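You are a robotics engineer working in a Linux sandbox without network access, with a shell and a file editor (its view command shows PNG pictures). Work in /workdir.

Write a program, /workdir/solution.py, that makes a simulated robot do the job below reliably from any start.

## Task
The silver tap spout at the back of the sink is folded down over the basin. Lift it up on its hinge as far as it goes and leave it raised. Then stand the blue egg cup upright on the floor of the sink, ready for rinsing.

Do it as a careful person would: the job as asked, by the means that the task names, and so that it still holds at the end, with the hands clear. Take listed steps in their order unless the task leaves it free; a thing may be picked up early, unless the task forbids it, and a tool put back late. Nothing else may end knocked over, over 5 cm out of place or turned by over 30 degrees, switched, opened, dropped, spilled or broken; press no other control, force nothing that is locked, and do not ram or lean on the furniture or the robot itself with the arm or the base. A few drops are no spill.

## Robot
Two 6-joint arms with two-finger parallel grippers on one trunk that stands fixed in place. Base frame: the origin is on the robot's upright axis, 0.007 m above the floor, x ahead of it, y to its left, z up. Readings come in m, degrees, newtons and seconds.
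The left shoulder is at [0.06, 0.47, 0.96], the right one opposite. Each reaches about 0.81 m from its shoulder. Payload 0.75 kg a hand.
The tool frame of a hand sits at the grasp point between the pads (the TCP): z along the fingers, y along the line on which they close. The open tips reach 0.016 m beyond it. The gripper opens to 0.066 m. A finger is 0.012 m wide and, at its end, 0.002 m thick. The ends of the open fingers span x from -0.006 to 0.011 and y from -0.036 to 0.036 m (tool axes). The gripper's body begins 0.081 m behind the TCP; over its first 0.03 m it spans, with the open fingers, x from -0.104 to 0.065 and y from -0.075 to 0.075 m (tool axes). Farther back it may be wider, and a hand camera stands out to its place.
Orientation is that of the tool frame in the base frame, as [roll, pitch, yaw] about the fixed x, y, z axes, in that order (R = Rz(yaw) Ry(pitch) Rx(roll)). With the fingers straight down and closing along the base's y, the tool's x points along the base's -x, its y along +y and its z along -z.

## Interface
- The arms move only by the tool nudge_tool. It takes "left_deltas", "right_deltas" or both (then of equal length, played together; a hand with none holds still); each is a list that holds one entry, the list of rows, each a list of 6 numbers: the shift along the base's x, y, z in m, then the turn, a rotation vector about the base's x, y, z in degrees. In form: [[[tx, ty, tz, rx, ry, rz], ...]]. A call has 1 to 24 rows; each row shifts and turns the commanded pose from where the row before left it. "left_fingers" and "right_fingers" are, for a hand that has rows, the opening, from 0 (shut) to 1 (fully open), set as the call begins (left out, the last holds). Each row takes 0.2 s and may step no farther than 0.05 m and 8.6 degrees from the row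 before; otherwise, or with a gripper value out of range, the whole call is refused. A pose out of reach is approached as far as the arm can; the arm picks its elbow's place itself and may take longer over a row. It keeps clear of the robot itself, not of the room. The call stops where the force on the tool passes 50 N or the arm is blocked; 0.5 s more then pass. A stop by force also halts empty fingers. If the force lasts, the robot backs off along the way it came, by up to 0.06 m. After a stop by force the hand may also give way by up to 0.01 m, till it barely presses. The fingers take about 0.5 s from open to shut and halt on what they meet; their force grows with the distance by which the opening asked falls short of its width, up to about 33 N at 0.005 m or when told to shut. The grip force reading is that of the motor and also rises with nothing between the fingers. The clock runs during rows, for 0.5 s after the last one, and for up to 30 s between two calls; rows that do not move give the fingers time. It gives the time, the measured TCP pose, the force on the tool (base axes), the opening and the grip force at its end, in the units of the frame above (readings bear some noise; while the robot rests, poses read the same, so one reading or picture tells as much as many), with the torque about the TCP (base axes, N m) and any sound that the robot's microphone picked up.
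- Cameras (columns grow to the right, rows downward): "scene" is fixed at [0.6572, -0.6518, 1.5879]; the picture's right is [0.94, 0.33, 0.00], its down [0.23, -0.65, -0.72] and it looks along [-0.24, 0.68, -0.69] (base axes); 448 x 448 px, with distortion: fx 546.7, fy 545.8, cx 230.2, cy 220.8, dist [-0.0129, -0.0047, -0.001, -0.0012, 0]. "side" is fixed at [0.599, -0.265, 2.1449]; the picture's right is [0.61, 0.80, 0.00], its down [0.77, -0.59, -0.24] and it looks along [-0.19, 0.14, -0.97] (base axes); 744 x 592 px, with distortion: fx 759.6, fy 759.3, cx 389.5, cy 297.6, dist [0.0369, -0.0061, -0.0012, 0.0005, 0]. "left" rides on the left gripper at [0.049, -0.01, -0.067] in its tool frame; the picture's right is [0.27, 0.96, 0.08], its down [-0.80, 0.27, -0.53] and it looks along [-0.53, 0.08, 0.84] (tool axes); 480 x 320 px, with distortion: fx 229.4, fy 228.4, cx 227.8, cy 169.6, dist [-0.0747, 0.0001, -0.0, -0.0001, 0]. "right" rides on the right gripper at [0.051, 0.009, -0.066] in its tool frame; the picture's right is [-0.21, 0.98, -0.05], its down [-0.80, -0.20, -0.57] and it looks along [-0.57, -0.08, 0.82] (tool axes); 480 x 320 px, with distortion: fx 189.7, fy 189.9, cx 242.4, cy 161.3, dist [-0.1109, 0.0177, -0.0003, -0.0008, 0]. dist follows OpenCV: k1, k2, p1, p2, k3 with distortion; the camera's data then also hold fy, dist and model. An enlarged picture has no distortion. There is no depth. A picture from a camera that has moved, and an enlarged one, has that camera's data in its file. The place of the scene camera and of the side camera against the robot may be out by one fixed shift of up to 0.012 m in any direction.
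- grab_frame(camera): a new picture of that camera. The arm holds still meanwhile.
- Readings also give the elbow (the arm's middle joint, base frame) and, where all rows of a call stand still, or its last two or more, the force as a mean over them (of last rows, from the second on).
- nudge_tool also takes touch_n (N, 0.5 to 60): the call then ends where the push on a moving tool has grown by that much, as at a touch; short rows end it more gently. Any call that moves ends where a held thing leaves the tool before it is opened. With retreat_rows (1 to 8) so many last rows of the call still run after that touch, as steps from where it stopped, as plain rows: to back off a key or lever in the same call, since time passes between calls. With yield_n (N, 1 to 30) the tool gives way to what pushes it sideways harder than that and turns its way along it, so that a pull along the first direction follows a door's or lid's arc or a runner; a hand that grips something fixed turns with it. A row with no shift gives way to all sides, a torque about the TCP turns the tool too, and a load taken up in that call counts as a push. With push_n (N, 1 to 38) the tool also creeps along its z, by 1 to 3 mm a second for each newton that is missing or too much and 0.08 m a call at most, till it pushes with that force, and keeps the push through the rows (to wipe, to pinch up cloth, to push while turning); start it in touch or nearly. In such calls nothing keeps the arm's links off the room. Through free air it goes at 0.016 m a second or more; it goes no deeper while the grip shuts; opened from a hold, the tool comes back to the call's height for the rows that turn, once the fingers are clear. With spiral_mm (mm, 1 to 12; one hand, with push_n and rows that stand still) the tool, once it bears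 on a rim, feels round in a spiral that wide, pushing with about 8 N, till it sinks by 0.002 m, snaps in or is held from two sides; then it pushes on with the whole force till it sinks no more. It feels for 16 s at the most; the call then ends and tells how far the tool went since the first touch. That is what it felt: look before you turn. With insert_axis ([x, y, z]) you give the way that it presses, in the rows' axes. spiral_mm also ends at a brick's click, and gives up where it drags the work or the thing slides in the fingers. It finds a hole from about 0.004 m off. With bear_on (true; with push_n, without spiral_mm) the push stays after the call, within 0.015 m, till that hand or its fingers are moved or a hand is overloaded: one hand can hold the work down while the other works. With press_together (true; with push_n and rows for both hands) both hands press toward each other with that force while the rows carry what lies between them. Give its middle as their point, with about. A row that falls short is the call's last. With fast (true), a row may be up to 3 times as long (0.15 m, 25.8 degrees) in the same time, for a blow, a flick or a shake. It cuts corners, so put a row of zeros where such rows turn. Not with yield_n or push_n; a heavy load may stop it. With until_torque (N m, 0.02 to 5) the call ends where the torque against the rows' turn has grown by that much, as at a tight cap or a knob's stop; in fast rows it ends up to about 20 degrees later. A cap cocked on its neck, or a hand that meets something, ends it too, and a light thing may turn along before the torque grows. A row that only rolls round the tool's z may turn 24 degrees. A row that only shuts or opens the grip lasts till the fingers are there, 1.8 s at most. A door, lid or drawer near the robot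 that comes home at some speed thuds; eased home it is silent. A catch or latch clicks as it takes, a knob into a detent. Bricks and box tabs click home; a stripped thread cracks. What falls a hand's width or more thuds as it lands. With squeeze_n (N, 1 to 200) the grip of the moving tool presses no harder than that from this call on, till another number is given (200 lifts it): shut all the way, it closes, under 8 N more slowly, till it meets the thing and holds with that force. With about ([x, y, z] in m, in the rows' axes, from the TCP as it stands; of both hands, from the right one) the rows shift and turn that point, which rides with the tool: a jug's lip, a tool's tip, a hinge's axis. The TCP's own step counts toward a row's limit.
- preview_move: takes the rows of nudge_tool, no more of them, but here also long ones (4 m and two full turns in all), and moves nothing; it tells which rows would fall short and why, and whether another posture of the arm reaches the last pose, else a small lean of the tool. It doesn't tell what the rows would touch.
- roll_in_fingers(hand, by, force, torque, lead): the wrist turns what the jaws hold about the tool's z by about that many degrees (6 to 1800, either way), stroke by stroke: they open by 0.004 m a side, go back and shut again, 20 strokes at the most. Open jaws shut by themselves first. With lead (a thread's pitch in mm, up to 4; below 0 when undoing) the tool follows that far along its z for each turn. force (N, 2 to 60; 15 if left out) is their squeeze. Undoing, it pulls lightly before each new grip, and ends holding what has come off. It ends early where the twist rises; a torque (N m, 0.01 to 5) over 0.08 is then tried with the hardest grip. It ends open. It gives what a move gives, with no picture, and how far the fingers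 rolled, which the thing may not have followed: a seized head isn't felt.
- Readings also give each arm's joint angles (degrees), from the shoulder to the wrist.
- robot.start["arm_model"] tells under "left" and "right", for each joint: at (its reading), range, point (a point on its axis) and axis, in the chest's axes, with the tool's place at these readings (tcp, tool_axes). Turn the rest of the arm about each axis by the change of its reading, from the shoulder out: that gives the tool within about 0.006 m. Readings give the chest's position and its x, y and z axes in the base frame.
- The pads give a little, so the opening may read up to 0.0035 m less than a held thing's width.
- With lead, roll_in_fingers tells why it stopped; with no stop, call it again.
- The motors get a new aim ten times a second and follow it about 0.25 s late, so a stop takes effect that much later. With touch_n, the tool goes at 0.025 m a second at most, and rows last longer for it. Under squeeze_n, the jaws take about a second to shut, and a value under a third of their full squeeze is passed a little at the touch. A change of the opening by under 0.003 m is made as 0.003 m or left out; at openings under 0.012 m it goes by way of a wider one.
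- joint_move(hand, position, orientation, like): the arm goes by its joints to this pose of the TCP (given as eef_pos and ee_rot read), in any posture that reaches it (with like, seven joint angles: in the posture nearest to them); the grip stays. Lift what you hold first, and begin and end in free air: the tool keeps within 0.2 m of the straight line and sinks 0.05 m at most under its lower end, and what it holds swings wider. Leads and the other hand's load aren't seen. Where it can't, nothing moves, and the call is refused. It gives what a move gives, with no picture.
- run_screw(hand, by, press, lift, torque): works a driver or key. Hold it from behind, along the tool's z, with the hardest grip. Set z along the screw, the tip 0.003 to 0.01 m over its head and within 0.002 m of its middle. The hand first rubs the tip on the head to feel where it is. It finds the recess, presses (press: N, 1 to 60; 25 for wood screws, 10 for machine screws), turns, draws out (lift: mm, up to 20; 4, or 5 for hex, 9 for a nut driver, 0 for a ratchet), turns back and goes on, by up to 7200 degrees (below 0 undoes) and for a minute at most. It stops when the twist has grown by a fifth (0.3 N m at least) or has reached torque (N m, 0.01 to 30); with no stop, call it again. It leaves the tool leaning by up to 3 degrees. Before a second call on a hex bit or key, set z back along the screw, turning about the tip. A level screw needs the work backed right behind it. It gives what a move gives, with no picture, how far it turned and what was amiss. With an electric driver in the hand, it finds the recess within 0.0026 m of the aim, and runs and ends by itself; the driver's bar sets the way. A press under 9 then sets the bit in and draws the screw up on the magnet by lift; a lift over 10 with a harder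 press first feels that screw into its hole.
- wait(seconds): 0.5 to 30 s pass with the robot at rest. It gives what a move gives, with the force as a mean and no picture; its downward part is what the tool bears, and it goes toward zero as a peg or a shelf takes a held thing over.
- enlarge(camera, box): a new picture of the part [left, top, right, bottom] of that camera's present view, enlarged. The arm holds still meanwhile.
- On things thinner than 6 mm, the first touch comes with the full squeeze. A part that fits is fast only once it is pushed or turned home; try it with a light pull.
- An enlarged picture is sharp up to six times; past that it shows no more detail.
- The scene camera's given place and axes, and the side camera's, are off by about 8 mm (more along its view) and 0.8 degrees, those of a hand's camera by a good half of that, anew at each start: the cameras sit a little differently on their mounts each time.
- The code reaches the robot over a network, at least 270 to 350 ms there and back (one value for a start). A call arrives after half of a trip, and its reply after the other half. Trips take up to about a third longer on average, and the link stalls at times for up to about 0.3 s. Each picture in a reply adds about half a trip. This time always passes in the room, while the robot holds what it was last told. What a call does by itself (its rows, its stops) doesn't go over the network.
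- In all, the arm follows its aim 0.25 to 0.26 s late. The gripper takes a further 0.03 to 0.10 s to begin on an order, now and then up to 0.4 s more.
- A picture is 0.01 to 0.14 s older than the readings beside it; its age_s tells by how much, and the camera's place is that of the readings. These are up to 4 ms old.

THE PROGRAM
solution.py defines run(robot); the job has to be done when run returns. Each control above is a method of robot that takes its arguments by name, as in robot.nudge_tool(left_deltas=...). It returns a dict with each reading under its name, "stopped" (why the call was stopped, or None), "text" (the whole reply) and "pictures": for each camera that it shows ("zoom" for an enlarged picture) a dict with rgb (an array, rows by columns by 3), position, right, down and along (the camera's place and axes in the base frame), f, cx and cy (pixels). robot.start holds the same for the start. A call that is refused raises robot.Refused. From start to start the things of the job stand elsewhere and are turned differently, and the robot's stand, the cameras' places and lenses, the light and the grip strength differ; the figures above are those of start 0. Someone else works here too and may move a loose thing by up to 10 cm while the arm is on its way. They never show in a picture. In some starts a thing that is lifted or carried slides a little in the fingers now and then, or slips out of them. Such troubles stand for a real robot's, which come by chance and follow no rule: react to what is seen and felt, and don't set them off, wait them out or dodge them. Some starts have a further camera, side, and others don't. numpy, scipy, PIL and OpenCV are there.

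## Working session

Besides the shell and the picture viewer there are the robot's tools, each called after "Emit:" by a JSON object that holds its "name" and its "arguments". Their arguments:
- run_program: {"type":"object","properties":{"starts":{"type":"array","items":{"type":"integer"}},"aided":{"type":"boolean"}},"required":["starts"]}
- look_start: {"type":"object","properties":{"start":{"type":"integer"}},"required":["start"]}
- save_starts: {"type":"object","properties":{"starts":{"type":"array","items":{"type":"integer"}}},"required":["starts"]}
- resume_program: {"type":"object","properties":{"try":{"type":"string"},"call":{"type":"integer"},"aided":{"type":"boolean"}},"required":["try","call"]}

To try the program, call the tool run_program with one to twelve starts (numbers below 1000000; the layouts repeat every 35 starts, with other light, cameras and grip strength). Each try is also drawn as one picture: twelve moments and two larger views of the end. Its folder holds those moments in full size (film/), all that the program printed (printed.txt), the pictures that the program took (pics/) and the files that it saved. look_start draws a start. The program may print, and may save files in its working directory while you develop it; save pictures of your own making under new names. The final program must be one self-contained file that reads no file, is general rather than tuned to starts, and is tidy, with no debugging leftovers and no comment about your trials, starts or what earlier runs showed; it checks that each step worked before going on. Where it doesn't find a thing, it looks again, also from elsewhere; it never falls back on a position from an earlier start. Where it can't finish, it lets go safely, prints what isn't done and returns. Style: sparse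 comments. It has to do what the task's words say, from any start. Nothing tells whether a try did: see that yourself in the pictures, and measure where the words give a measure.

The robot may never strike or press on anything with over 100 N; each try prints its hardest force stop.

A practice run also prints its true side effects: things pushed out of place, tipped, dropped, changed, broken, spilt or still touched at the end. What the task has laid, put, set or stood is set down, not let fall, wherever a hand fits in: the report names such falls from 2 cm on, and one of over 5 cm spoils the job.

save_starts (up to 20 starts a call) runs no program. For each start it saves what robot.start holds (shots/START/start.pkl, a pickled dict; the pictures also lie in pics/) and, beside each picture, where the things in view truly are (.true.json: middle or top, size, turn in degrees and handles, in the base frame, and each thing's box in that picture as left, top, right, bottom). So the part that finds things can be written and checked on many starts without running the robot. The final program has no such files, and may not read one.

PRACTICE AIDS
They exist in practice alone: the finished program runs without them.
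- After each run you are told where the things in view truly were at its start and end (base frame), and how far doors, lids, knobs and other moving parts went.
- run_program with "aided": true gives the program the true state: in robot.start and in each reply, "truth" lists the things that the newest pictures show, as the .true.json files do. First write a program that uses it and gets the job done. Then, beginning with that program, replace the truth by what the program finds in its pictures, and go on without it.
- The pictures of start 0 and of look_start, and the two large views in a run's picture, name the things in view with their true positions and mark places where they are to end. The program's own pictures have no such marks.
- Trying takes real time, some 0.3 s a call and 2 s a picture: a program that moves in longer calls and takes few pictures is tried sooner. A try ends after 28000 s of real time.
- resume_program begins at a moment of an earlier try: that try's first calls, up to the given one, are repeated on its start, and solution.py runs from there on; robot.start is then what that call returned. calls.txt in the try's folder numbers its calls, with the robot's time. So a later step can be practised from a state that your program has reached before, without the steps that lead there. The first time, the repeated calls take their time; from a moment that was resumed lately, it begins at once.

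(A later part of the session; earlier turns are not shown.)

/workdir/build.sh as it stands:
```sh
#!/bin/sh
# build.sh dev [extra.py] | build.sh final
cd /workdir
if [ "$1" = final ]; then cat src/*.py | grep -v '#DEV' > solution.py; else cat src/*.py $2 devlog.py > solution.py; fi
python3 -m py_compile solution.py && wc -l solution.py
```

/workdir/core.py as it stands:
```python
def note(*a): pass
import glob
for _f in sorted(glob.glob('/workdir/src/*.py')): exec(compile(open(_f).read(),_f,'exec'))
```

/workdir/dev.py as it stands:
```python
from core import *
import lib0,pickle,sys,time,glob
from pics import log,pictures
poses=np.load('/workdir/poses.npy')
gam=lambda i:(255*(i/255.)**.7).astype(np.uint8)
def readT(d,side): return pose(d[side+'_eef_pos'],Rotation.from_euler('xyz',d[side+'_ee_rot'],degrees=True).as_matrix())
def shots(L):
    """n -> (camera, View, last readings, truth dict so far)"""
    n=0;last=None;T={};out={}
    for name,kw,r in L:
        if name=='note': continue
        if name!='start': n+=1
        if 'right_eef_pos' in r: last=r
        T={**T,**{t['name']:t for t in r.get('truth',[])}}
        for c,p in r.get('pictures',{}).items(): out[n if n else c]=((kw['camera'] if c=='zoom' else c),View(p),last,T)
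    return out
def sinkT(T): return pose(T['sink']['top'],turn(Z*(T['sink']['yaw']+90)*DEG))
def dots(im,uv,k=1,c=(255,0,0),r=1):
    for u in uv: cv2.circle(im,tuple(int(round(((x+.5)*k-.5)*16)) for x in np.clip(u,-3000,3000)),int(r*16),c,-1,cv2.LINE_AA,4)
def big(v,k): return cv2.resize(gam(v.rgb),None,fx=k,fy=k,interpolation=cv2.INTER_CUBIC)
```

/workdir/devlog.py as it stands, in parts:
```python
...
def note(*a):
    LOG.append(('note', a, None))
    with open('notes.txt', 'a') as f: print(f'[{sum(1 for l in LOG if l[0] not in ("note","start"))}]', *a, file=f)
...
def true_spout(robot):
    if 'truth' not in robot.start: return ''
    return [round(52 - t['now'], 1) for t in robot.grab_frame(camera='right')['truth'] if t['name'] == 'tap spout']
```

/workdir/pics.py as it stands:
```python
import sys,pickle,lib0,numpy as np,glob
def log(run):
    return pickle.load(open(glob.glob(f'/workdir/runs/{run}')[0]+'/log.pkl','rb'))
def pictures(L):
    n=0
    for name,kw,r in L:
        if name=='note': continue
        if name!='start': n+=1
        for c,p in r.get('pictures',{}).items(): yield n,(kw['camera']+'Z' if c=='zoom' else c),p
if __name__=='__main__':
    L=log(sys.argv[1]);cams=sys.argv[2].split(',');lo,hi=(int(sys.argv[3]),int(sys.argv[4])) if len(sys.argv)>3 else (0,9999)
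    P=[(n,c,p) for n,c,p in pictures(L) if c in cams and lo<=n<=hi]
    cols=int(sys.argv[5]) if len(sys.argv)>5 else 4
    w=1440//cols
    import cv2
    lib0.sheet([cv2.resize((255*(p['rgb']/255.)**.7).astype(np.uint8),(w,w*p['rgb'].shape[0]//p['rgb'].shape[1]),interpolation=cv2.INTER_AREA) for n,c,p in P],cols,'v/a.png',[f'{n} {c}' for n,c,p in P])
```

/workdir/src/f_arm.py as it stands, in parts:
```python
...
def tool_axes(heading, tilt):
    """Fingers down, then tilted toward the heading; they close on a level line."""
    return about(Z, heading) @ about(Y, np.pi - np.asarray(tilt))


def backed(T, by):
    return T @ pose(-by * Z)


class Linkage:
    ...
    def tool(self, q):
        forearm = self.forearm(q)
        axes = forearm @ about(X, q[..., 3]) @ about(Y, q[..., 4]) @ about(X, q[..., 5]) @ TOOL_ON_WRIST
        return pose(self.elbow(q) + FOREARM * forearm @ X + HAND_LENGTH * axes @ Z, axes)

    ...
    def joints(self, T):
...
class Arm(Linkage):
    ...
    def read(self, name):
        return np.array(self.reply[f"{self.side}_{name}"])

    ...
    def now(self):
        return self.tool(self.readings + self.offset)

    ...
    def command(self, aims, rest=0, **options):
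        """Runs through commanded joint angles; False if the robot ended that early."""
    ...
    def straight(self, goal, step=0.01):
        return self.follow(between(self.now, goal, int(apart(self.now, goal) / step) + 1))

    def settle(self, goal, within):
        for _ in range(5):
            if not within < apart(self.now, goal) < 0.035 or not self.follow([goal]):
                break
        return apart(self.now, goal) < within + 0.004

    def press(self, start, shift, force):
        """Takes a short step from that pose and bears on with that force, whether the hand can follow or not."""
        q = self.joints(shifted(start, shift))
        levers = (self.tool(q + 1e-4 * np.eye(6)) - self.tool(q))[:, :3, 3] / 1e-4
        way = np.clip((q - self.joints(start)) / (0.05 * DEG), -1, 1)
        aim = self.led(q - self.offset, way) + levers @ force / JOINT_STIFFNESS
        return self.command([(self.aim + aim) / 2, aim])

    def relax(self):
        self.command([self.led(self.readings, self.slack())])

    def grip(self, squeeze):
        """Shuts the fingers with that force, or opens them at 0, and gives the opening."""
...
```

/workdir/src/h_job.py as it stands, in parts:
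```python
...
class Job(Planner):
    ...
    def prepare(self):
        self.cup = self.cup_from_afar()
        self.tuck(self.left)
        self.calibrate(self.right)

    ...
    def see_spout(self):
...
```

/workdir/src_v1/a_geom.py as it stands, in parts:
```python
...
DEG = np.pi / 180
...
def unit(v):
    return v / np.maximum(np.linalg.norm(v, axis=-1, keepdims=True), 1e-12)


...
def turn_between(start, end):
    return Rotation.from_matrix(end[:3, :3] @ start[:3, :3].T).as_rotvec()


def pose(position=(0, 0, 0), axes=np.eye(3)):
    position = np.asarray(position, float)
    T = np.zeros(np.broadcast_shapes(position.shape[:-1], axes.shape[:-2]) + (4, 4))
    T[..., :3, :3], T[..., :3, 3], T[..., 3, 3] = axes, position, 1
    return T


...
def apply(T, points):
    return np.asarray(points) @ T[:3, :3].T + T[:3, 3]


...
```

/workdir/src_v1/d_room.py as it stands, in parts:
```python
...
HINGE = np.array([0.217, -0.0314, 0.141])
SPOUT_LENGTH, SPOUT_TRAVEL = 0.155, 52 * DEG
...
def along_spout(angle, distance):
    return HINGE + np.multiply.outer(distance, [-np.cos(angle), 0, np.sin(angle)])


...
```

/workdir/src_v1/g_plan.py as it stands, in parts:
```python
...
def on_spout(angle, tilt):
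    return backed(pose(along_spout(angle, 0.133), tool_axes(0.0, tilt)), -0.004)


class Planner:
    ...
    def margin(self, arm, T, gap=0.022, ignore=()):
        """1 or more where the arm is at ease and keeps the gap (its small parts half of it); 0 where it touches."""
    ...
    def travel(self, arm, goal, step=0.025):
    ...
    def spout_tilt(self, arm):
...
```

Emit:
{"name": "run_program", "arguments": {"starts": [21,22,7,12], "aided": true}}

```text
start 21: the program ran to its end; ended at 231 s after 148 calls; force stops 1, the hardest at 50 N; side effects: none; picture: runs/013_start21/film.png
truly, at the start (base frame, m): tap spout middle [0.717, -0.18, 0.894], turned to 52.0 degrees (shut 0.0, open 52.0); egg cup middle [0.474, 0.073, 0.899], turned 75.0 degrees; sink top [0.592, -0.158, 0.754], turned -86.0 degrees; right igniter button middle [0.477, 0.227, 0.867], slid to -0.0 (shut 0.0, open 0.003); right hob knob middle [0.456, 0.261, 0.867], turned to 0.0 degrees (shut 0.0, open 150.0); left hob knob middle [0.443, 0.436, 0.867], turned to 0.0 degrees (shut 0.0, open 150.0)
truly, at the end (base frame, m): tap spout middle [0.752, -0.178, 0.968], turned to 0.0 degrees (shut 0.0, open 52.0); egg cup middle [0.569, -0.097, 0.783], turned 86.0 degrees; sink top [0.592, -0.158, 0.754], turned -86.0 degrees; left hob knob middle [0.443, 0.436, 0.867], turned to 0.0 degrees (shut 0.0, open 150.0); left igniter button middle [0.458, 0.473, 0.867], slid to -0.0 (shut 0.0, open 0.003); right hob knob middle [0.456, 0.261, 0.867], turned to 0.0 degrees (shut 0.0, open 150.0); wire clip middle [0.545, 0.419, 0.864], turned -86.0 degrees
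truly, parts that move: tap spout turns from 0 (shut) to 52 (open) degrees: 52 at the start, -0 to 52 on the way, 0 at the end; right igniter button slides from 0 (shut) to 3 (open) mm: -0 at the start, -0 to -0 on the way, -0 at the end; right hob knob turns from 0 (shut) to 150 (open) degrees: 0 at the start, 0 to 0 on the way, 0 at the end; left hob knob turns from 0 (shut) to 150 (open) degrees: 0 at the start, 0 to 0 on the way, 0 at the end; left igniter button slides from 0 (shut) to 3 (open) mm: -0 at the start, -0 to -0 on the way, -0 at the end; cutlery drawer slides from 0 (shut) to 310 (open) mm: 0 at the start, 0 to 0 on the way, 0 at the end; tap knob turns from 0 (shut) to 90 (open) degrees: -0 at the start, -0 to -0 on the way, -0 at the end; shower valve knob turns from 0 (shut) to 90 (open) degrees: 0 at the start, 0 to 0 on the way, 0 at the end
Done: the spout is raised and the egg cup stands in the sink.

start 22: the program ran to its end; ended at 158 s after 101 calls; force stops 1, the hardest at 50 N; side effects: none; picture: runs/013_start22/film.png
truly, at the start (base frame, m): tap spout middle [0.673, -0.114, 0.888], turned to 52.0 degrees (shut 0.0, open 52.0); egg cup middle [0.376, 0.16, 0.894], turned -87.0 degrees; sink top [0.548, -0.087, 0.748], turned -88.0 degrees; right igniter button middle [0.446, 0.302, 0.861], slid to -0.0 (shut 0.0, open 0.003); right hob knob middle [0.427, 0.336, 0.861], turned to 0.0 degrees (shut 0.0, open 150.0); sink plug middle [0.559, -0.092, 0.757], turned -113.0 degrees; plug chain middle [0.632, -0.135, 0.772]; cutlery drawer middle [0.495, -0.101, 0.667], slid to 0.0 (shut 0.0, open 0.31); hand shower middle [0.706, 0.052, 0.916], turned -88.0 degrees
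truly, at the end (base frame, m): tap spout middle [0.708, -0.112, 0.962], turned to 0.0 degrees (shut 0.0, open 52.0); egg cup middle [0.552, -0.003, 0.778], turned -74.0 degrees; sink top [0.548, -0.087, 0.748], turned -88.0 degrees; left hob knob middle [0.42, 0.511, 0.861], turned to 0.0 degrees (shut 0.0, open 150.0); left igniter button middle [0.436, 0.548, 0.861], slid to -0.0 (shut 0.0, open 0.003); right hob knob middle [0.427, 0.336, 0.861], turned to 0.0 degrees (shut 0.0, open 150.0); right igniter button middle [0.446, 0.302, 0.861], slid to -0.0 (shut 0.0, open 0.003); wire clip middle [0.522, 0.491, 0.858], turned -88.0 degrees; pan support middle [0.574, 0.43, 0.886], turned -88.0 degrees
truly, parts that move: tap spout turns from 0 (shut) to 52 (open) degrees: 52 at the start, 0 to 52 on the way, 0 at the end; right igniter button slides from 0 (shut) to 3 (open) mm: -0 at the start, -0 to -0 on the way, -0 at the end; right hob knob turns from 0 (shut) to 150 (open) degrees: 0 at the start, 0 to 0 on the way, 0 at the end; cutlery drawer slides from 0 (shut) to 310 (open) mm: 0 at the start, 0 to 0 on the way, 0 at the end; left hob knob turns from 0 (shut) to 150 (open) degrees: 0 at the start, 0 to 0 on the way, 0 at the end; left igniter button slides from 0 (shut) to 3 (open) mm: -0 at the start, -0 to -0 on the way, -0 at the end; tap knob turns from 0 (shut) to 90 (open) degrees: -0 at the start, -0 to -0 on the way, -0 at the end; shower valve knob turns from 0 (shut) to 90 (open) degrees: 0 at the start, 0 to 0 on the way, 0 at the end
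Done: the spout is raised and the egg cup stands in the sink.

start 7: the program ran to its end; ended at 138 s after 95 calls; force stops 1, the hardest at 50 N; side effects: none; picture: runs/013_start7/film.png
truly, at the start (base frame, m): tap spout middle [0.653, -0.201, 0.898], turned to 52.0 degrees (shut 0.0, open 52.0); egg cup middle [0.366, 0.061, 0.903], turned -78.0 degrees; sink top [0.53, -0.167, 0.758], turned -91.0 degrees; right igniter button middle [0.453, 0.228, 0.871], slid to -0.0 (shut 0.0, open 0.003); right hob knob middle [0.436, 0.264, 0.871], turned to 0.0 degrees (shut 0.0, open 150.0); sink plug middle [0.541, -0.172, 0.766], turned -116.0 degrees; plug chain middle [0.612, -0.221, 0.782]; tap knob middle [0.743, -0.274, 0.901], turned to -0.0 degrees (shut 0.0, open 90.0); hand shower middle [0.696, -0.037, 0.925], turned -91.0 degrees; cutlery drawer middle [0.476, -0.178, 0.677], slid to 0.0 (shut 0.0, open 0.31)
truly, at the end (base frame, m): tap spout middle [0.688, -0.202, 0.972], turned to 0.1 degrees (shut 0.0, open 52.0); egg cup middle [0.515, -0.084, 0.787], turned -67.0 degrees; sink top [0.53, -0.167, 0.758], turned -91.0 degrees; left hob knob middle [0.439, 0.439, 0.871], turned to 0.0 degrees (shut 0.0, open 150.0); left igniter button middle [0.458, 0.474, 0.871], slid to -0.0 (shut 0.0, open 0.003); right hob knob middle [0.436, 0.264, 0.871], turned to 0.0 degrees (shut 0.0, open 150.0); wire clip middle [0.54, 0.411, 0.867], turned -91.0 degrees; right igniter button middle [0.453, 0.228, 0.871], slid to -0.0 (shut 0.0, open 0.003)
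truly, parts that move: tap spout turns from 0 (shut) to 52 (open) degrees: 52 at the start, 0.1 to 52 on the way, 0.1 at the end; right igniter button slides from 0 (shut) to 3 (open) mm: -0 at the start, -0 to -0 on the way, -0 at the end; right hob knob turns from 0 (shut) to 150 (open) degrees: 0 at the start, 0 to 0 on the way, 0 at the end; tap knob turns from 0 (shut) to 90 (open) degrees: -0 at the start, -0 to -0 on the way, -0 at the end; cutlery drawer slides from 0 (shut) to 310 (open) mm: 0 at the start, 0 to 0 on the way, 0 at the end; left hob knob turns from 0 (shut) to 150 (open) degrees: 0 at the start, 0 to 0 on the way, 0 at the end; left igniter button slides from 0 (shut) to 3 (open) mm: -0 at the start, -0 to -0 on the way, -0 at the end; shower valve knob turns from 0 (shut) to 90 (open) degrees: 0 at the start, 0 to 0 on the way, 0 at the end
Done: the spout is raised and the egg cup stands in the sink.

start 12: the program ran to its end; ended at 196 s after 129 calls; force stops 5, the hardest at 50 N; side effects: none; picture: runs/013_start12/film.png
truly, at the start (base frame, m): tap spout middle [0.655, -0.133, 0.902], turned to 52.0 degrees (shut 0.0, open 52.0); egg cup middle [0.373, 0.103, 0.908], turned 91.0 degrees; sink top [0.529, -0.113, 0.762], turned -85.0 degrees; right igniter button middle [0.407, 0.271, 0.875], slid to -0.0 (shut 0.0, open 0.003); right hob knob middle [0.386, 0.304, 0.875], turned to 0.0 degrees (shut 0.0, open 150.0); sink plug middle [0.541, -0.117, 0.77], turned -110.0 degrees; hand shower middle [0.679, 0.035, 0.929], turned -85.0 degrees; plug chain middle [0.616, -0.156, 0.786]; pan support middle [0.528, 0.405, 0.9], turned -85.0 degrees; cutlery drawer middle [0.477, -0.129, 0.681], slid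 to 0.0 (shut 0.0, open 0.31); left hob knob middle [0.37, 0.479, 0.875], turned to 0.0 degrees (shut 0.0, open 150.0)
truly, at the end (base frame, m): tap spout middle [0.69, -0.129, 0.976], turned to 0.0 degrees (shut 0.0, open 52.0); egg cup middle [0.528, -0.052, 0.792], turned 98.0 degrees; sink top [0.529, -0.113, 0.762], turned -85.0 degrees; left hob knob middle [0.37, 0.479, 0.875], turned to 0.0 degrees (shut 0.0, open 150.0); left igniter button middle [0.385, 0.516, 0.875], slid to -0.0 (shut 0.0, open 0.003); right hob knob middle [0.386, 0.304, 0.875], turned to 0.0 degrees (shut 0.0, open 150.0); wire clip middle [0.473, 0.463, 0.871], turned -85.0 degrees; right igniter button middle [0.407, 0.271, 0.875], slid to -0.0 (shut 0.0, open 0.003); pan support middle [0.528, 0.405, 0.9], turned -85.0 degrees
truly, parts that move: tap spout turns from 0 (shut) to 52 (open) degrees: 52 at the start, 0 to 52 on the way, 0 at the end; right igniter button slides from 0 (shut) to 3 (open) mm: -0 at the start, -0 to -0 on the way, -0 at the end; right hob knob turns from 0 (shut) to 150 (open) degrees: 0 at the start, 0 to 0 on the way, 0 at the end; cutlery drawer slides from 0 (shut) to 310 (open) mm: 0 at the start, 0 to 0 on the way, 0 at the end; left hob knob turns from 0 (shut) to 150 (open) degrees: 0 at the start, 0 to 0 on the way, 0 at the end; left igniter button slides from 0 (shut) to 3 (open) mm: -0 at the start, -0 to -0 on the way, -0 at the end; shower valve knob turns from 0 (shut) to 90 (open) degrees: 0 at the start, 0 to 0 on the way, 0 at the end; tap knob turns from 0 (shut) to 90 (open) degrees: -0 at the start, -0 to -0 on the way, -0 at the end
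Done: the spout is raised and the egg cup stands in the sink.
```

```bash
cd /workdir && for s in 21 22 12; do echo == $s; grep -h " arc \|ODD\|pinched\|spout seen" runs/013_start$s/notes.txt | sed 's/  */ /g; s/.stopped.: .stopped in//; s/(right hand)//' | cut -c1-95; done
```

```text
== 21
[15] spout seen 0.0 2
[19] pinched 0.0248 [-0.2048 1.7904 -1.0368]
[21] arc 0.1 f 2 [ 5.5 2.4 -14. ] 0.0248 129.4 -29.7 [-0.1 0.3 0. ] [0.1]
[23] arc 0.3 f 5 [ -1.6 1.2 -14.7] 0.0248 129.4 -29.7 [-0.2 0.4 -0.1] [0.4]
[25] arc 0.5 f 8 [ -8.4 -3.1 -20.5] 0.0248 129.2 -29.7 [-0.1 0.4 0. ] [0.6]
[27] arc 0.9 f 11 [ -3.2 1.3 -22.9] 0.0248 129.1 -29.8 [-0.1 0.1 -0.1] [1.2]
[29] arc 3.0 f 13 [-11. 1.1 -24.7] 0.0248 128.9 -29.7 [-0. -0.5 -0.8] [4.1]
[30] ODD { row 2 : the arm was blocked (hand on something outside); the commanded pose is now t
[31] arc 6.0 f 15 [-0.6 0.7 0.5] 0.0238 127.3 -29.6 [ 0.2 -1.1 -1.1] [7.8]
[33] arc 11.5 f 15 [ -4.9 6.1 -27.8] 0.0238 124.5 -30.2 [ 0.2 -1.6 -1.6] [14.5]
[34] ODD { row 2 : the arm was blocked (hand on something outside); the commanded pose is now t
[35] arc 15.5 f 14 [1.3 2.4 0.3] 0.0223 120.6 -30.3 [ 0.2 -1.5 -1.3] [19.7]
[37] arc 20.3 f 14 [ 1.2 9.6 -25.2] 0.0216 117.0 -30.7 [-0.6 -1.5 -1.3] [25.6]
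[39] arc 22.6 f 14 [ -9.2 6.9 -24.3] 0.0216 115.2 -31.0 [ 0.3 -1.1 -1.3] [28.5]
[41] arc 26.9 f 15 [ -8.2 7.5 -24.2] 0.022 114.0 -31.0 [ 0.6 -0.8 -1.3] [33.4]
[43] arc 31.8 f 15 [-17.9 -0.7 -12.6] 0.0212 113.0 -31.3 [ 0.7 -0.9 -1.2] [39.1]
[44] ODD { row 2 : the held thing left the tool; the commanded pose is now the measured one'}
[52] spout seen 51.0 2
[58] pinched 0.0263 [ 0.1569 0.4079 -0.5914]
[60] arc 51.4 f 2 [-42.6 -19.5 3.3] 0.0259 129.1 -30.9 [-0.8 0.7 -0.1] [52.0]
[62] arc 51.9 f 4 [-44.9 -21.1 1.4] 0.0259 128.0 -30.8 [-0.8 0.9 -0.2] [52.0]
[63] ODD { row 2 : the force on the tool passed its limit at 50 N (the readings are from after 
[64] arc 52.5 f 6 [0.7 1.7 3. ] 0.0259 127.9 -31.0 [-0.5 0.8 -0.4] [52.0]
[72] spout seen 51.0 2
== 22
[15] spout seen 0.0 2
[21] pinched 0.0255 [-0.912 2.8614 -0.4013]
[23] arc 0.2 f 2 [ 5.6 4. -14.3] 0.0255 130.1 -28.7 [-0.3 0.6 -0.1] [0.0]
[25] arc 0.3 f 5 [ 3.2 2.7 -19.2] 0.0255 130.2 -28.8 [-0.3 0.7 -0.2] [0.1]
[27] arc 0.3 f 8 [ 7.4 6.9 -22.6] 0.0255 130.3 -28.8 [-0.4 0.7 -0.3] [0.1]
[29] arc 0.4 f 11 [ 1.4 2.3 -26. ] 0.0255 130.3 -28.8 [-0.3 0.7 -0.2] [0.2]
[31] arc 2.1 f 14 [ -7.1 -3.5 -27.6] 0.0255 130.2 -28.5 [-0.2 0.1 -0.7] [2.1]
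[32] ODD { row 2 : the arm was blocked (hand on something outside); the commanded pose is now t
[33] arc 3.7 f 15 [1.6 2.6 0.8] 0.0252 130.1 -28.4 [ 0.3 0.1 -1.6] [4.0]
[34] ODD { row 4 : the arm was blocked (hand on something outside); the commanded pose is now t
[35] arc 3.9 f 17 [1.3 3. 0. ] 0.0252 129.0 -28.3 [ 0.3 0. -1.6] [4.2]
[36] ODD { row 4 : the arm was blocked (hand on something outside); the commanded pose is now t
[37] arc 4.1 f 20 [-0.5 0.6 -0.1] 0.0252 128.9 -28.3 [ 0.5 -0.3 -1.5] [4.6]
[38] ODD { row 4 : the arm was blocked (hand on something outside); the commanded pose is now t
[39] arc 5.5 f 23 [2.7 4.1 1.1] 0.0252 128.7 -28.2 [ 0.4 -0.6 -1.8] [6.1]
[40] ODD { row 4 : the arm was blocked (hand on something outside); the commanded pose is now t
[41] arc 6.7 f 25 [4.7 6.9 0.2] 0.0252 128.2 -28.8 [ 0.3 -1. -1.8] [7.5]
[42] ODD { row 4 : the arm was blocked (hand on something outside); the commanded pose is now t
[43] arc 7.7 f 27 [-0.8 0.8 -0.9] 0.0252 127.5 -28.5 [ 0.6 -1.4 -1.9] [8.8]
[44] ODD { row 4 : the arm was blocked (hand on something outside); the commanded pose is now t
[45] arc 14.0 f 29 [-3. -3.5 0.8] 0.0252 127.3 -29.0 [ 0.4 -2.5 -2.2] [16.2]
[46] ODD { row 4 : the arm was blocked (hand on something outside); the commanded pose is now t
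[47] arc 17.5 f 27 [-7.9 -5.3 0.7] 0.0249 123.4 -29.1 [-0.4 -2. -2. ] [20.3]
[48] ODD { row 4 : the arm was blocked (hand on something outside); the commanded pose is now t
[49] arc 22.3 f 28 [-0.3 0.8 -1.2] 0.0249 121.3 -29.3 [-0.8 -2.5 -1.7] [26.1]
[50] ODD { row 4 : the arm was blocked (hand on something outside); the commanded pose is now t
[51] arc 31.1 f 27 [ 4.1 1.5 -0.9] 0.0246 119.0 -29.6 [-0.6 -2.8 -1.5] [36.5]
[53] arc 39.4 f 24 [ -4.2 4.4 -27.9] 0.0246 118.0 -30.3 [-0.5 -1.7 -0.7] [46.0]
[55] arc 44.5 f 21 [-32.5 -18.2 -20.4] 0.0246 117.1 -30.5 [ 0. -0.5 0. ] [51.9]
[56] ODD { row 2 : the force on the tool passed its limit at 50 N (the readings are from after 
[57] arc 44.6 f 20 [ 4.5 2.4 -2.3] 0.0246 116.9 -30.1 [-0. -0. 0.1] [52.0]
[65] spout seen 51.0 2
== 12
[15] spout seen 1.0 2
[19] pinched 0.0242 [-0.5339 3.0608 0.3759]
[21] arc 1.1 f 2 [ -2.9 0.2 -12.6] 0.0242 129.9 -28.0 [-0. 0.4 0. ] [0.3]
[23] arc 1.5 f 5 [ -2.4 0.1 -15. ] 0.0242 129.9 -28.1 [-0.1 0.7 -0.1] [0.6]
[25] arc 1.7 f 8 [-12.7 -4.8 -17.9] 0.0242 129.9 -27.5 [-0.1 0.7 -0.2] [1.1]
[27] arc 3.1 f 10 [-18.5 -8.4 -19. ] 0.0242 129.5 -27.6 [-0.2 0.5 -0.7] [2.7]
[29] arc 3.3 f 12 [-20.9 -8. -23. ] 0.0242 129.2 -27.5 [-0.2 0.5 -0.8] [2.9]
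[31] arc 3.7 f 15 [-20.7 -5.9 -27.6] 0.0242 129.1 -27.3 [-0.3 0.4 -0.9] [3.2]
[33] arc 3.6 f 18 [ 1.4 4.8 -3.3] 0.0241 129.1 -28.1 [-0.3 0.5 -1.3] [3.0]
[35] arc 3.6 f 21 [ 18. 15.8 -10. ] 0.0241 129.7 -28.2 [-0.2 0. -1.2] [3.0]
[37] arc 5.4 f 24 [ 19.2 17.5 -13.1] 0.0241 130.0 -28.4 [-0.2 -0.3 -1. ] [5.1]
[39] arc 9.6 f 26 [ 19.3 16. -14.5] 0.0241 130.1 -28.1 [-0.2 -1. -0.9] [9.5]
[41] arc 10.4 f 25 [ 16.3 12.9 -18.9] 0.0241 130.6 -28.1 [-0.2 -0.5 -0.9] [10.4]
[43] arc 10.6 f 28 [ 24.8 22.3 -24.2] 0.0241 130.9 -28.0 [-0.2 -0.3 -0.9] [10.8]
[44] ODD { row 2 : the force on the tool passed its limit at 50 N (the readings are from after 
[45] arc 10.9 f 31 [-1.1 -3. -1.1] 0.0241 130.7 -28.4 [-0.2 -0.5 -0.9] [10.9]
[46] ODD { row 4 : the arm was blocked (hand on something outside); the commanded pose is now t
[47] arc 34.0 f 34 [6.9 5.9 0.3] 0.0239 130.6 -28.4 [ 2.4 -4.8 -1.6] [38.0]
[48] ODD { row 4 : the force on the tool passed its limit at 50 N (the readings are from after 
[49] arc 38.8 f 31 [2.6 1.7 0. ] 0.0241 131.1 -28.0 [ 2.6 -0.4 -1.5] [43.2]
[50] ODD { row 4 : the force on the tool passed its limit at 50 N (the readings are from after 
[51] arc 40.0 f 30 [-2.6 -3.5 -1.6] 0.0244 131.6 -28.2 [ 3.2 0.1 -1.6] [44.4]
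[52] ODD { row 4 : the force on the tool passed its limit at 50 N (the readings are from after 
[53] arc 40.7 f 32 [-6.2 -5.5 -1.8] 0.0244 131.7 -28.0 [ 3.6 0.3 -1.8] [45.1]
[61] spout seen 44.0 2
[66] pinched 0.0263 [-0.7699 2.425 -1.623 ]
[68] arc 46.5 f 2 [-22.7 -16.1 1.4] 0.0263 128.6 -28.7 [ 0.5 0.4 -0.6] [47.6]
[70] arc 47.3 f 0 [-27.5 -16. 1.9] 0.0263 128.6 -28.9 [ 0.6 0.8 -0.7] [48.5]
[72] arc 48.1 f 2 [-27.3 -14.1 1.8] 0.0263 128.3 -28.8 [ 0.8 0.8 -0.9] [49.2]
[74] arc 49.0 f 3 [-20.9 -9.2 0.4] 0.0264 128.3 -28.8 [ 1.2 0.5 -1. ] [50.4]
[76] arc 50.5 f 4 [-26.7 -14. -2.5] 0.0264 128.5 -28.9 [ 1.4 0.7 -1.1] [52.0]
[78] arc 50.6 f 4 [-41.9 -25.3 -4.2] 0.0264 128.6 -28.5 [ 1.2 1.1 -1. ] [52.0]
[79] ODD { row 2 : the force on the tool passed its limit at 50 N (the readings are from after 
[80] arc 50.7 f 7 [-7.6 -4.7 0.6] 0.0264 128.1 -28.7 [ 0.9 1.3 -1.2] [52.0]
[88] spout seen 51.0 2
```

```bash
cd /workdir && cat > tq.py <<'E'
from dev import *
import sys
np.set_printoptions(precision=1,suppress=True,linewidth=200,floatmode='fixed',sign=' ')
L=log(sys.argv[1]);lo,hi=int(sys.argv[2]),int(sys.argv[3])
st=L[0][2];K=Linkage(np.add(st['chest position'],st['arm_model']['right']['point'][1]))
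n=0;prev=None
for name,kw,r in L[1:]:
    if name=='note': continue
    n+=1
    if 'right_eef_pos' not in r or name!='nudge_tool': continue
    T=readT(r,'right');q=K.joints(T)
    P=K.tool(q+1e-5*np.eye(6));J=np.array([np.r_[(p-T)[:3,3]*0+(p-K.tool(q))[:3,3],turn_between(K.tool(q),p)] for p in P])/1e-5
    tau=-J@np.r_[r['right_ft_force'],r['right_torque']]
    if lo<=n<=hi: print(n,'dq',(q-prev)/DEG,'tau',tau,'T',np.array(r['right_torque']),'S' if r['stopped'] else '')
    prev=q
print(q/DEG)
E
python3 tq.py 013_start21 19 44; python3 tq.py 013_start12 19 47;  python3 tq.py 012_start20 19 35
```

```text
19 dq [ 0.0  0.0  0.0  0.0  0.0  0.0] tau [ 0.6  2.2 -1.0 -0.4 -0.7 -0.1] T [ 0.1  0.2  0.2] 
20 dq [-0.0 -0.1 -0.1  0.7 -0.3 -0.8] tau [ 0.1 -8.8 -4.2 -0.7  1.6 -0.0] T [ 0.0 -0.3 -0.1] 
22 dq [ 0.0 -0.0 -0.1  0.6 -0.1 -0.5] tau [ -1.2 -10.3  -6.6  -1.3   2.4  -0.1] T [ 0.1  0.4  0.0] 
24 dq [-0.0 -0.0  0.0 -0.2 -0.1  0.1] tau [ -0.4 -14.4 -10.4  -1.8   2.4   0.1] T [-0.1 -0.1  0.0] 
26 dq [ 0.0 -0.0 -0.0 -0.3  0.3  0.3] tau [ -2.0 -16.0 -10.3  -1.8   3.7  -0.1] T [ 0.1  0.4  0.2] 
28 dq [ 0.2  0.1 -0.8  1.3  0.7 -1.1] tau [ -3.9 -17.6 -12.5  -2.3   4.0  -0.1] T [ 0.1  0.4  0.1] 
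30 dq [-0.1 -0.0 -0.9  0.6  0.1 -0.7] tau [-0.8  0.3  0.2  0.2  0.2  0.1] T [-0.1 -0.0  0.2] S
32 dq [-0.2 -0.1 -1.8  2.3 -0.3 -2.8] tau [ -4.6 -19.0 -11.9  -2.3   3.6  -0.1] T [-0.0 -0.2 -0.7] 
34 dq [-0.4 -0.0 -1.7  2.2 -1.3 -2.9] tau [-1.0  0.1  0.4  0.2  0.2  0.2] T [-0.2  0.1 -0.1] S
36 dq [-0.2 -0.1 -1.7  2.8 -0.7 -4.1] tau [ -4.3 -17.7 -10.1  -2.0   2.6   0.0] T [-0.5  0.0 -1.6] 
38 dq [-0.2 -0.1 -1.0  2.0 -0.9 -1.4] tau [ -5.1 -17.9 -12.2  -2.5   2.1   0.1] T [-0.6  0.5 -2.0] 
40 dq [-0.3  0.0 -1.8  3.3 -1.0 -3.4] tau [ -5.2 -18.2 -12.4  -2.7   1.9   0.0] T [-0.6  0.9 -2.0] 
42 dq [-0.3  0.0 -1.8  2.8 -0.8 -3.4] tau [ -2.7 -10.1  -9.3  -2.2  -0.3  -0.1] T [-0.5  0.8 -1.8] 
44 dq [-0.6 -0.0 -2.5  2.8 -1.1 -4.5] tau [-0.2  0.2 -0.0 -0.2  0.3 -0.1] T [ 0.2  0.3  0.2] S
[ 40.5 -41.6 112.2   2.2 109.3   2.0]
19 dq [ 0.0  0.0  0.0  0.0  0.0  0.0] tau [ 0.9  2.2 -1.2 -0.4 -1.1 -0.1] T [ 0.2  0.1  0.0] 
20 dq [-0.0 -0.0 -0.3  1.2 -0.2 -1.2] tau [-1.0 -8.3 -5.6 -1.1  0.8  0.1] T [-0.1 -0.1 -0.1] 
22 dq [-0.0 -0.1 -0.2  1.1 -0.0 -1.1] tau [ -1.4 -10.0  -6.6  -1.5   1.7  -0.0] T [ 0.3  0.4  0.6] 
24 dq [ 0.1  0.1 -0.3  0.4  0.1 -0.4] tau [ -2.3 -12.5 -10.4  -2.1   1.5   0.1] T [ 0.2  0.3  0.8] 
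26 dq [ 0.2 -0.0 -0.5  0.9  0.7 -0.9] tau [ -2.1 -13.5 -12.4  -2.6   0.9   0.2] T [ 0.1  0.1  0.6] 
28 dq [ 0.0  0.0 -0.1  0.2  0.1 -0.2] tau [ -3.1 -16.2 -14.4  -3.1   1.2   0.1] T [ 0.1  0.2  0.6] 
30 dq [ 0.1 -0.0 -0.1  0.1  0.2 -0.1] tau [ -4.3 -19.1 -15.9  -3.4   1.8   0.2] T [ 0.0  0.1  0.6] 
32 dq [ 0.1 -0.0  0.0  0.4  0.4 -0.2] tau [-1.9 -1.8 -0.3 -0.0  0.6  0.0] T [-0.2 -0.2 -0.4] 
34 dq [ 0.0 -0.0  0.4 -1.5  0.1  1.5] tau [-2.6 -5.4  1.5  0.0  2.8 -0.2] T [ 0.1  0.4 -0.2] 
36 dq [-0.1 -0.4  0.2 -0.3 -0.1 -0.0] tau [-3.1 -7.3  0.7  0.0  3.0 -0.0] T [-0.1  0.2 -0.3] 
38 dq [-0.0 -0.8 -0.0 -0.0  0.0 -0.5] tau [-2.3 -8.6 -0.3 -0.2  2.9 -0.1] T [-0.1  0.3 -0.3] 
40 dq [-0.0 -0.2 -0.4  1.8 -0.1 -1.8] tau [ -2.0 -11.3  -2.8  -0.8   3.2  -0.2] T [ 0.3  0.1  0.2] 
42 dq [-0.0 -0.0 -0.2  0.7 -0.1 -0.8] tau [ -3.7 -14.5  -2.4  -1.0   4.2  -0.3] T [ 0.1  0.3 -0.5] 
44 dq [-0.0 -0.0  0.1 -0.5  0.0  0.4] tau [ 1.6 -0.8 -1.1 -0.2 -0.8  0.0] T [-0.1 -0.1 -0.3] S
46 dq [-1.0 -1.2 -5.2  1.8 -0.1 -2.5] tau [-0.6 -0.4  1.3  0.1  0.6 -0.0] T [-0.2  0.5 -0.5] S
[ 47.7 -41.2 112.8  -0.4 109.4   0.8]
19 dq [ 0.0  0.0  0.0  0.0  0.0  0.0] tau [-0.6  1.9 -0.6 -0.1 -0.8  0.0] T [-0.1 -0.1 -0.2] 
20 dq [-0.0 -0.5 -0.6  2.8  0.2 -2.7] tau [-0.5 -7.8 -5.8 -1.4  0.3 -0.0] T [ 0.2  0.1  0.3] 
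21 dq [-0.0 -0.9 -0.5  1.3  0.4 -1.7] tau [-1.5 -5.3 -3.5 -1.1  0.3 -0.2] T [ 0.0  0.1 -0.3] 
22 dq [-0.1 -0.7 -0.5  1.5  0.0 -2.0] tau [-1.1 -6.9 -5.0 -1.2 -0.1 -0.0] T [-0.2 -0.0 -0.3] 
23 dq [-0.3 -0.7 -0.9  2.5 -0.0 -3.0] tau [-0.3 -6.6 -5.3 -1.2 -0.2  0.0] T [ 0.1  0.0  0.2] 
24 dq [-0.2 -0.3 -1.2  2.2  0.3 -2.7] tau [-0.1 -6.7 -5.1 -1.2 -0.2 -0.0] T [ 0.1 -0.0  0.2] 
25 dq [-0.2 -0.1 -1.4  2.5  0.3 -2.9] tau [-0.2 -7.2 -5.8 -1.3 -0.6 -0.0] T [ 0.1  0.1  0.1] 
26 dq [-0.2 -0.1 -1.5  1.3  0.6 -2.1] tau [ 0.1 -7.8 -5.9 -1.3 -0.6 -0.0] T [ 0.1  0.0  0.1] 
27 dq [-0.3  0.1 -1.8  2.7  0.5 -3.4] tau [ 1.9 -3.7 -6.7 -1.2 -2.8  0.1] T [-0.1  0.0  0.1] 
28 dq [-0.3  0.2 -1.8  2.7  0.5 -3.4] tau [ 2.2 -3.3 -6.7 -1.2 -3.3  0.0] T [-0.1  0.1 -0.1] 
29 dq [-0.3  0.3 -1.5  1.5  0.3 -1.8] tau [ 1.2 -4.4 -7.9 -1.4 -4.0  0.1] T [-0.5  0.2 -0.6] 
30 dq [-0.4  0.4 -1.8  1.6  0.3 -1.7] tau [ 2.2 -3.8 -7.6 -1.5 -4.0 -0.1] T [-0.1  0.2 -0.3] 
31 dq [-0.2  0.3 -1.2  1.1  0.3 -1.4] tau [ 1.2 -4.4 -8.0 -1.5 -4.0  0.0] T [-0.2  0.2 -0.3] 
32 dq [-0.2  0.3 -1.1  1.3  0.4 -1.6] tau [ 1.9 -6.0 -9.0 -1.7 -4.3 -0.0] T [-0.2  0.2 -0.3] 
33 dq [-0.2  0.3 -1.1  0.5  0.1 -1.2] tau [ 2.0 -5.5 -8.8 -1.4 -4.3  0.1] T [-0.2 -0.1 -0.0] 
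34 dq [ 0.1  0.4 -0.9  1.0  0.9 -1.8] tau [  1.2  -4.8 -11.4  -1.7  -6.2   0.3] T [-0.3 -0.4 -0.1] 
35 dq [ 0.1  0.3 -0.9  1.0  1.1 -1.0] tau [ 0.4 -0.1 -1.4  0.1 -1.1  0.2] T [-0.2 -0.2 -0.1] S
[ 50.4 -42.2 113.6   0.1 107.6  -0.1]
```

```bash
cd /workdir && cat > exp4.py <<'E'

def about_hinge(p):
    x, _, z = p - HINGE
    return np.arctan2(z, -x), np.hypot(x, z)
def sweep(job, arm, point, until, sign=1, fmax=14):
    axes, force = arm.now[:3, :3], 1.0
    for _ in range(30):
        angle, radius = about_hinge(apply(arm.now, point))
        if sign * (angle - until) > 0 or force > fmax: break
        step = sign * 4 * DEG
        shift = along_spout(angle + step, radius) - along_spout(angle, radius)
        moved = arm.press(pose(arm.now[:3, 3], axes), shift, force * unit(shift))
        a2 = about_hinge(apply(arm.now, point))[0]
        share = (a2 - angle) / step
        if sign > 0: note(f'  arc {a2 / DEG:.1f} f {force:.0f}', arm.read('ft_force'), arm.read('grip_width'), round(radius * 1e3, 1), round(arm.now[1, 3] * 1e3, 1), true_spout(job.robot))
        force = max(force + np.clip(2.5 * (1 - share), -3, 3), 0)
        if not moved: break
    arm.relax()
def run(robot):
    job = Job(robot); job.prepare(); arm = job.right
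    job.see_spout()
    tilt = job.spout_tilt(arm); note('tilt', tilt / DEG)
    grasp = on_spout(0, tilt)
    job.travel(arm, backed(grasp, 0.07))
    for squeeze in (5, 10):
        grasp = on_spout(true_spout(robot)[0] * DEG, tilt)
        arm.straight(grasp); arm.settle(grasp, 0.002)
        note('pinched', squeeze, arm.grip(squeeze))
        sweep(job, arm, np.zeros(3), 20 * DEG)
        sweep(job, arm, np.zeros(3), 1 * DEG, -1, 8)
        arm.grip(0)
    a = true_spout(robot)[0] * DEG
    arm.straight(backed(arm.now, 0.075))
    arm.command([], 4, right_fingers=0.12)
    ball = np.array([0.022, 0, -0.002])
    axes = tool_axes(0.0, 68 * DEG)
    T = pose(along_spout(a, SPOUT_LENGTH) - axes @ ball - 0.008 * Z, axes)
    note('pinched push', job.margin(arm, np.array([T, backed(T, .05)]), ignore=['spout']), arm.read('grip_width'))
    arm.straight(backed(T, 0.05), 0.004); arm.straight(T); arm.settle(T, 0.002)
    sweep(job, arm, ball, 58 * DEG, 1, 12)
    arm.straight(backed(arm.now, 0.07))
E
./build.sh dev exp4.py
```

```text
1231 solution.py
```

Emit:
{"name": "run_program", "arguments": {"starts": [21,22,12], "aided": true}}

```text
start 21: the program ran to its end; ended at 155 s after 126 calls; force stops 1, the hardest at 50 N; side effects: none; picture: runs/014_start21/film.png
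truly, at the start (base frame, m): tap spout middle [0.717, -0.18, 0.894], turned to 52.0 degrees (shut 0.0, open 52.0); egg cup middle [0.474, 0.073, 0.899], turned 75.0 degrees; sink top [0.592, -0.158, 0.754], turned -86.0 degrees; right igniter button middle [0.477, 0.227, 0.867], slid to -0.0 (shut 0.0, open 0.003); right hob knob middle [0.456, 0.261, 0.867], turned to 0.0 degrees (shut 0.0, open 150.0); left hob knob middle [0.443, 0.436, 0.867], turned to 0.0 degrees (shut 0.0, open 150.0)
truly, at the end (base frame, m): tap spout middle [0.717, -0.18, 0.894], turned to 52.0 degrees (shut 0.0, open 52.0); egg cup middle [0.474, 0.073, 0.899], turned 75.0 degrees; sink top [0.592, -0.158, 0.754], turned -86.0 degrees; tap knob middle [0.813, -0.244, 0.897], turned to -0.0 degrees (shut 0.0, open 90.0); hand shower middle [0.744, -0.013, 0.922], turned -86.0 degrees; shower valve knob middle [0.796, -0.068, 0.894], turned to 0.0 degrees (shut 0.0, open 90.0); plug chain middle [0.677, -0.203, 0.778]; sink plug middle [0.603, -0.162, 0.763], turned -111.0 degrees; left hob knob middle [0.443, 0.436, 0.867], turned to 0.0 degrees (shut 0.0, open 150.0); left igniter button middle [0.458, 0.473, 0.867], slid to -0.0 (shut 0.0, open 0.003); cutlery drawer middle [0.539, -0.174, 0.673], slid to 0.0 (shut 0.0, open 0.31); right hob knob middle [0.456, 0.261, 0.867], turned to 0.0 degrees (shut 0.0, open 150.0); wire clip middle [0.545, 0.419, 0.864], turned -86.0 degrees
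truly, parts that move: tap spout turns from 0 (shut) to 52 (open) degrees: 52 at the start, 30.1 to 52 on the way, 52 at the end; right igniter button slides from 0 (shut) to 3 (open) mm: -0 at the start, -0 to -0 on the way, -0 at the end; right hob knob turns from 0 (shut) to 150 (open) degrees: 0 at the start, 0 to 0 on the way, 0 at the end; left hob knob turns from 0 (shut) to 150 (open) degrees: 0 at the start, 0 to 0 on the way, 0 at the end; left igniter button slides from 0 (shut) to 3 (open) mm: -0 at the start, -0 to -0 on the way, -0 at the end; cutlery drawer slides from 0 (shut) to 310 (open) mm: 0 at the start, 0 to 0 on the way, 0 at the end; tap knob turns from 0 (shut) to 90 (open) degrees: -0 at the start, -0 to -0 on the way, -0 at the end; shower valve knob turns from 0 (shut) to 90 (open) degrees: 0 at the start, 0 to 0 on the way, 0 at the end

start 22: the program ran to its end; ended at 132 s after 95 calls; force stops 1, the hardest at 50 N; side effects: none; picture: runs/014_start22/film.png
truly, at the start (base frame, m): tap spout middle [0.673, -0.114, 0.888], turned to 52.0 degrees (shut 0.0, open 52.0); egg cup middle [0.376, 0.16, 0.894], turned -87.0 degrees; sink top [0.548, -0.087, 0.748], turned -88.0 degrees; right igniter button middle [0.446, 0.302, 0.861], slid to -0.0 (shut 0.0, open 0.003); right hob knob middle [0.427, 0.336, 0.861], turned to 0.0 degrees (shut 0.0, open 150.0); sink plug middle [0.559, -0.092, 0.757], turned -113.0 degrees; plug chain middle [0.632, -0.135, 0.772]; cutlery drawer middle [0.495, -0.101, 0.667], slid to 0.0 (shut 0.0, open 0.31); hand shower middle [0.706, 0.052, 0.916], turned -88.0 degrees
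truly, at the end (base frame, m): tap spout middle [0.673, -0.114, 0.888], turned to 52.0 degrees (shut 0.0, open 52.0); egg cup middle [0.376, 0.16, 0.894], turned -87.0 degrees; sink top [0.548, -0.087, 0.748], turned -88.0 degrees; plug chain middle [0.632, -0.135, 0.772]; sink plug middle [0.559, -0.092, 0.757], turned -113.0 degrees; tap knob middle [0.767, -0.181, 0.891], turned to -0.0 degrees (shut 0.0, open 90.0); cutlery drawer middle [0.495, -0.101, 0.667], slid to 0.0 (shut 0.0, open 0.31); shower valve knob middle [0.755, -0.004, 0.888], turned to 0.0 degrees (shut 0.0, open 90.0); hand shower middle [0.706, 0.052, 0.916], turned -88.0 degrees; beaker middle [0.641, -0.432, 0.684], turned -65.0 degrees; left hob knob middle [0.42, 0.511, 0.861], turned to 0.0 degrees (shut 0.0, open 150.0); left igniter button middle [0.436, 0.548, 0.861], slid to -0.0 (shut 0.0, open 0.003); right hob knob middle [0.427, 0.336, 0.861], turned to 0.0 degrees (shut 0.0, open 150.0); beaker middle [0.711, -0.505, 0.693], turned -132.0 degrees; right igniter button middle [0.446, 0.302, 0.861], slid to -0.0 (shut 0.0, open 0.003); wire clip middle [0.522, 0.491, 0.858], turned -88.0 degrees
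truly, parts that move: tap spout turns from 0 (shut) to 52 (open) degrees: 52 at the start, 51.5 to 52 on the way, 52 at the end; right igniter button slides from 0 (shut) to 3 (open) mm: -0 at the start, -0 to -0 on the way, -0 at the end; right hob knob turns from 0 (shut) to 150 (open) degrees: 0 at the start, 0 to 0 on the way, 0 at the end; cutlery drawer slides from 0 (shut) to 310 (open) mm: 0 at the start, 0 to 0 on the way, 0 at the end; left hob knob turns from 0 (shut) to 150 (open) degrees: 0 at the start, 0 to 0 on the way, 0 at the end; left igniter button slides from 0 (shut) to 3 (open) mm: -0 at the start, -0 to -0 on the way, -0 at the end; tap knob turns from 0 (shut) to 90 (open) degrees: -0 at the start, -0 to -0 on the way, -0 at the end; shower valve knob turns from 0 (shut) to 90 (open) degrees: 0 at the start, 0 to 0 on the way, 0 at the end

start 12: the program ran to its end; ended at 141 s after 108 calls; force stops 1, the hardest at 72 N; side effects: none; picture: runs/014_start12/film.png
truly, at the start (base frame, m): tap spout middle [0.655, -0.133, 0.902], turned to 52.0 degrees (shut 0.0, open 52.0); egg cup middle [0.373, 0.103, 0.908], turned 91.0 degrees; sink top [0.529, -0.113, 0.762], turned -85.0 degrees; right igniter button middle [0.407, 0.271, 0.875], slid to -0.0 (shut 0.0, open 0.003); right hob knob middle [0.386, 0.304, 0.875], turned to 0.0 degrees (shut 0.0, open 150.0); sink plug middle [0.541, -0.117, 0.77], turned -110.0 degrees; hand shower middle [0.679, 0.035, 0.929], turned -85.0 degrees; plug chain middle [0.616, -0.156, 0.786]; pan support middle [0.528, 0.405, 0.9], turned -85.0 degrees; cutlery drawer middle [0.477, -0.129, 0.681], slid to 0.0 (shut 0.0, open 0.31); left hob knob middle [0.37, 0.479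, 0.875], turned to 0.0 degrees (shut 0.0, open 150.0)
truly, at the end (base frame, m): tap spout middle [0.655, -0.133, 0.902], turned to 52.0 degrees (shut 0.0, open 52.0); egg cup middle [0.324, 0.113, 0.908], turned 91.0 degrees; sink top [0.529, -0.113, 0.762], turned -85.0 degrees; tap knob middle [0.752, -0.195, 0.905], turned to -0.0 degrees (shut 0.0, open 90.0); hand shower middle [0.679, 0.035, 0.929], turned -85.0 degrees; shower valve knob middle [0.731, -0.019, 0.901], turned to 0.0 degrees (shut 0.0, open 90.0); plug chain middle [0.616, -0.156, 0.786]; left hob knob middle [0.37, 0.479, 0.875], turned to 0.0 degrees (shut 0.0, open 150.0); left igniter button middle [0.385, 0.516, 0.875], slid to -0.0 (shut 0.0, open 0.003); sink plug middle [0.541, -0.117, 0.77], turned -110.0 degrees; right hob knob middle [0.386, 0.304, 0.875], turned to 0.0 degrees (shut 0.0, open 150.0); wire clip middle [0.473, 0.463, 0.871], turned -85.0 degrees; right igniter button middle [0.407, 0.271, 0.875], slid to -0.0 (shut 0.0, open 0.003); pan support middle [0.528, 0.405, 0.9], turned -85.0 degrees; cutlery drawer middle [0.477, -0.129, 0.681], slid to 0.0 (shut 0.0, open 0.31)
truly, parts that move: tap spout turns from 0 (shut) to 52 (open) degrees: 52 at the start, 26.3 to 52 on the way, 52 at the end; right igniter button slides from 0 (shut) to 3 (open) mm: -0 at the start, -0 to -0 on the way, -0 at the end; right hob knob turns from 0 (shut) to 150 (open) degrees: 0 at the start, 0 to 0 on the way, 0 at the end; cutlery drawer slides from 0 (shut) to 310 (open) mm: 0 at the start, 0 to 0 on the way, 0 at the end; left hob knob turns from 0 (shut) to 150 (open) degrees: 0 at the start, 0 to 0 on the way, 0 at the end; left igniter button slides from 0 (shut) to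 3 (open) mm: -0 at the start, -0 to -0 on the way, -0 at the end; shower valve knob turns from 0 (shut) to 90 (open) degrees: 0 at the start, 0 to 0 on the way, 0 at the end; tap knob turns from 0 (shut) to 90 (open) degrees: -0 at the start, -0 to -0 on the way, -0 at the end
```

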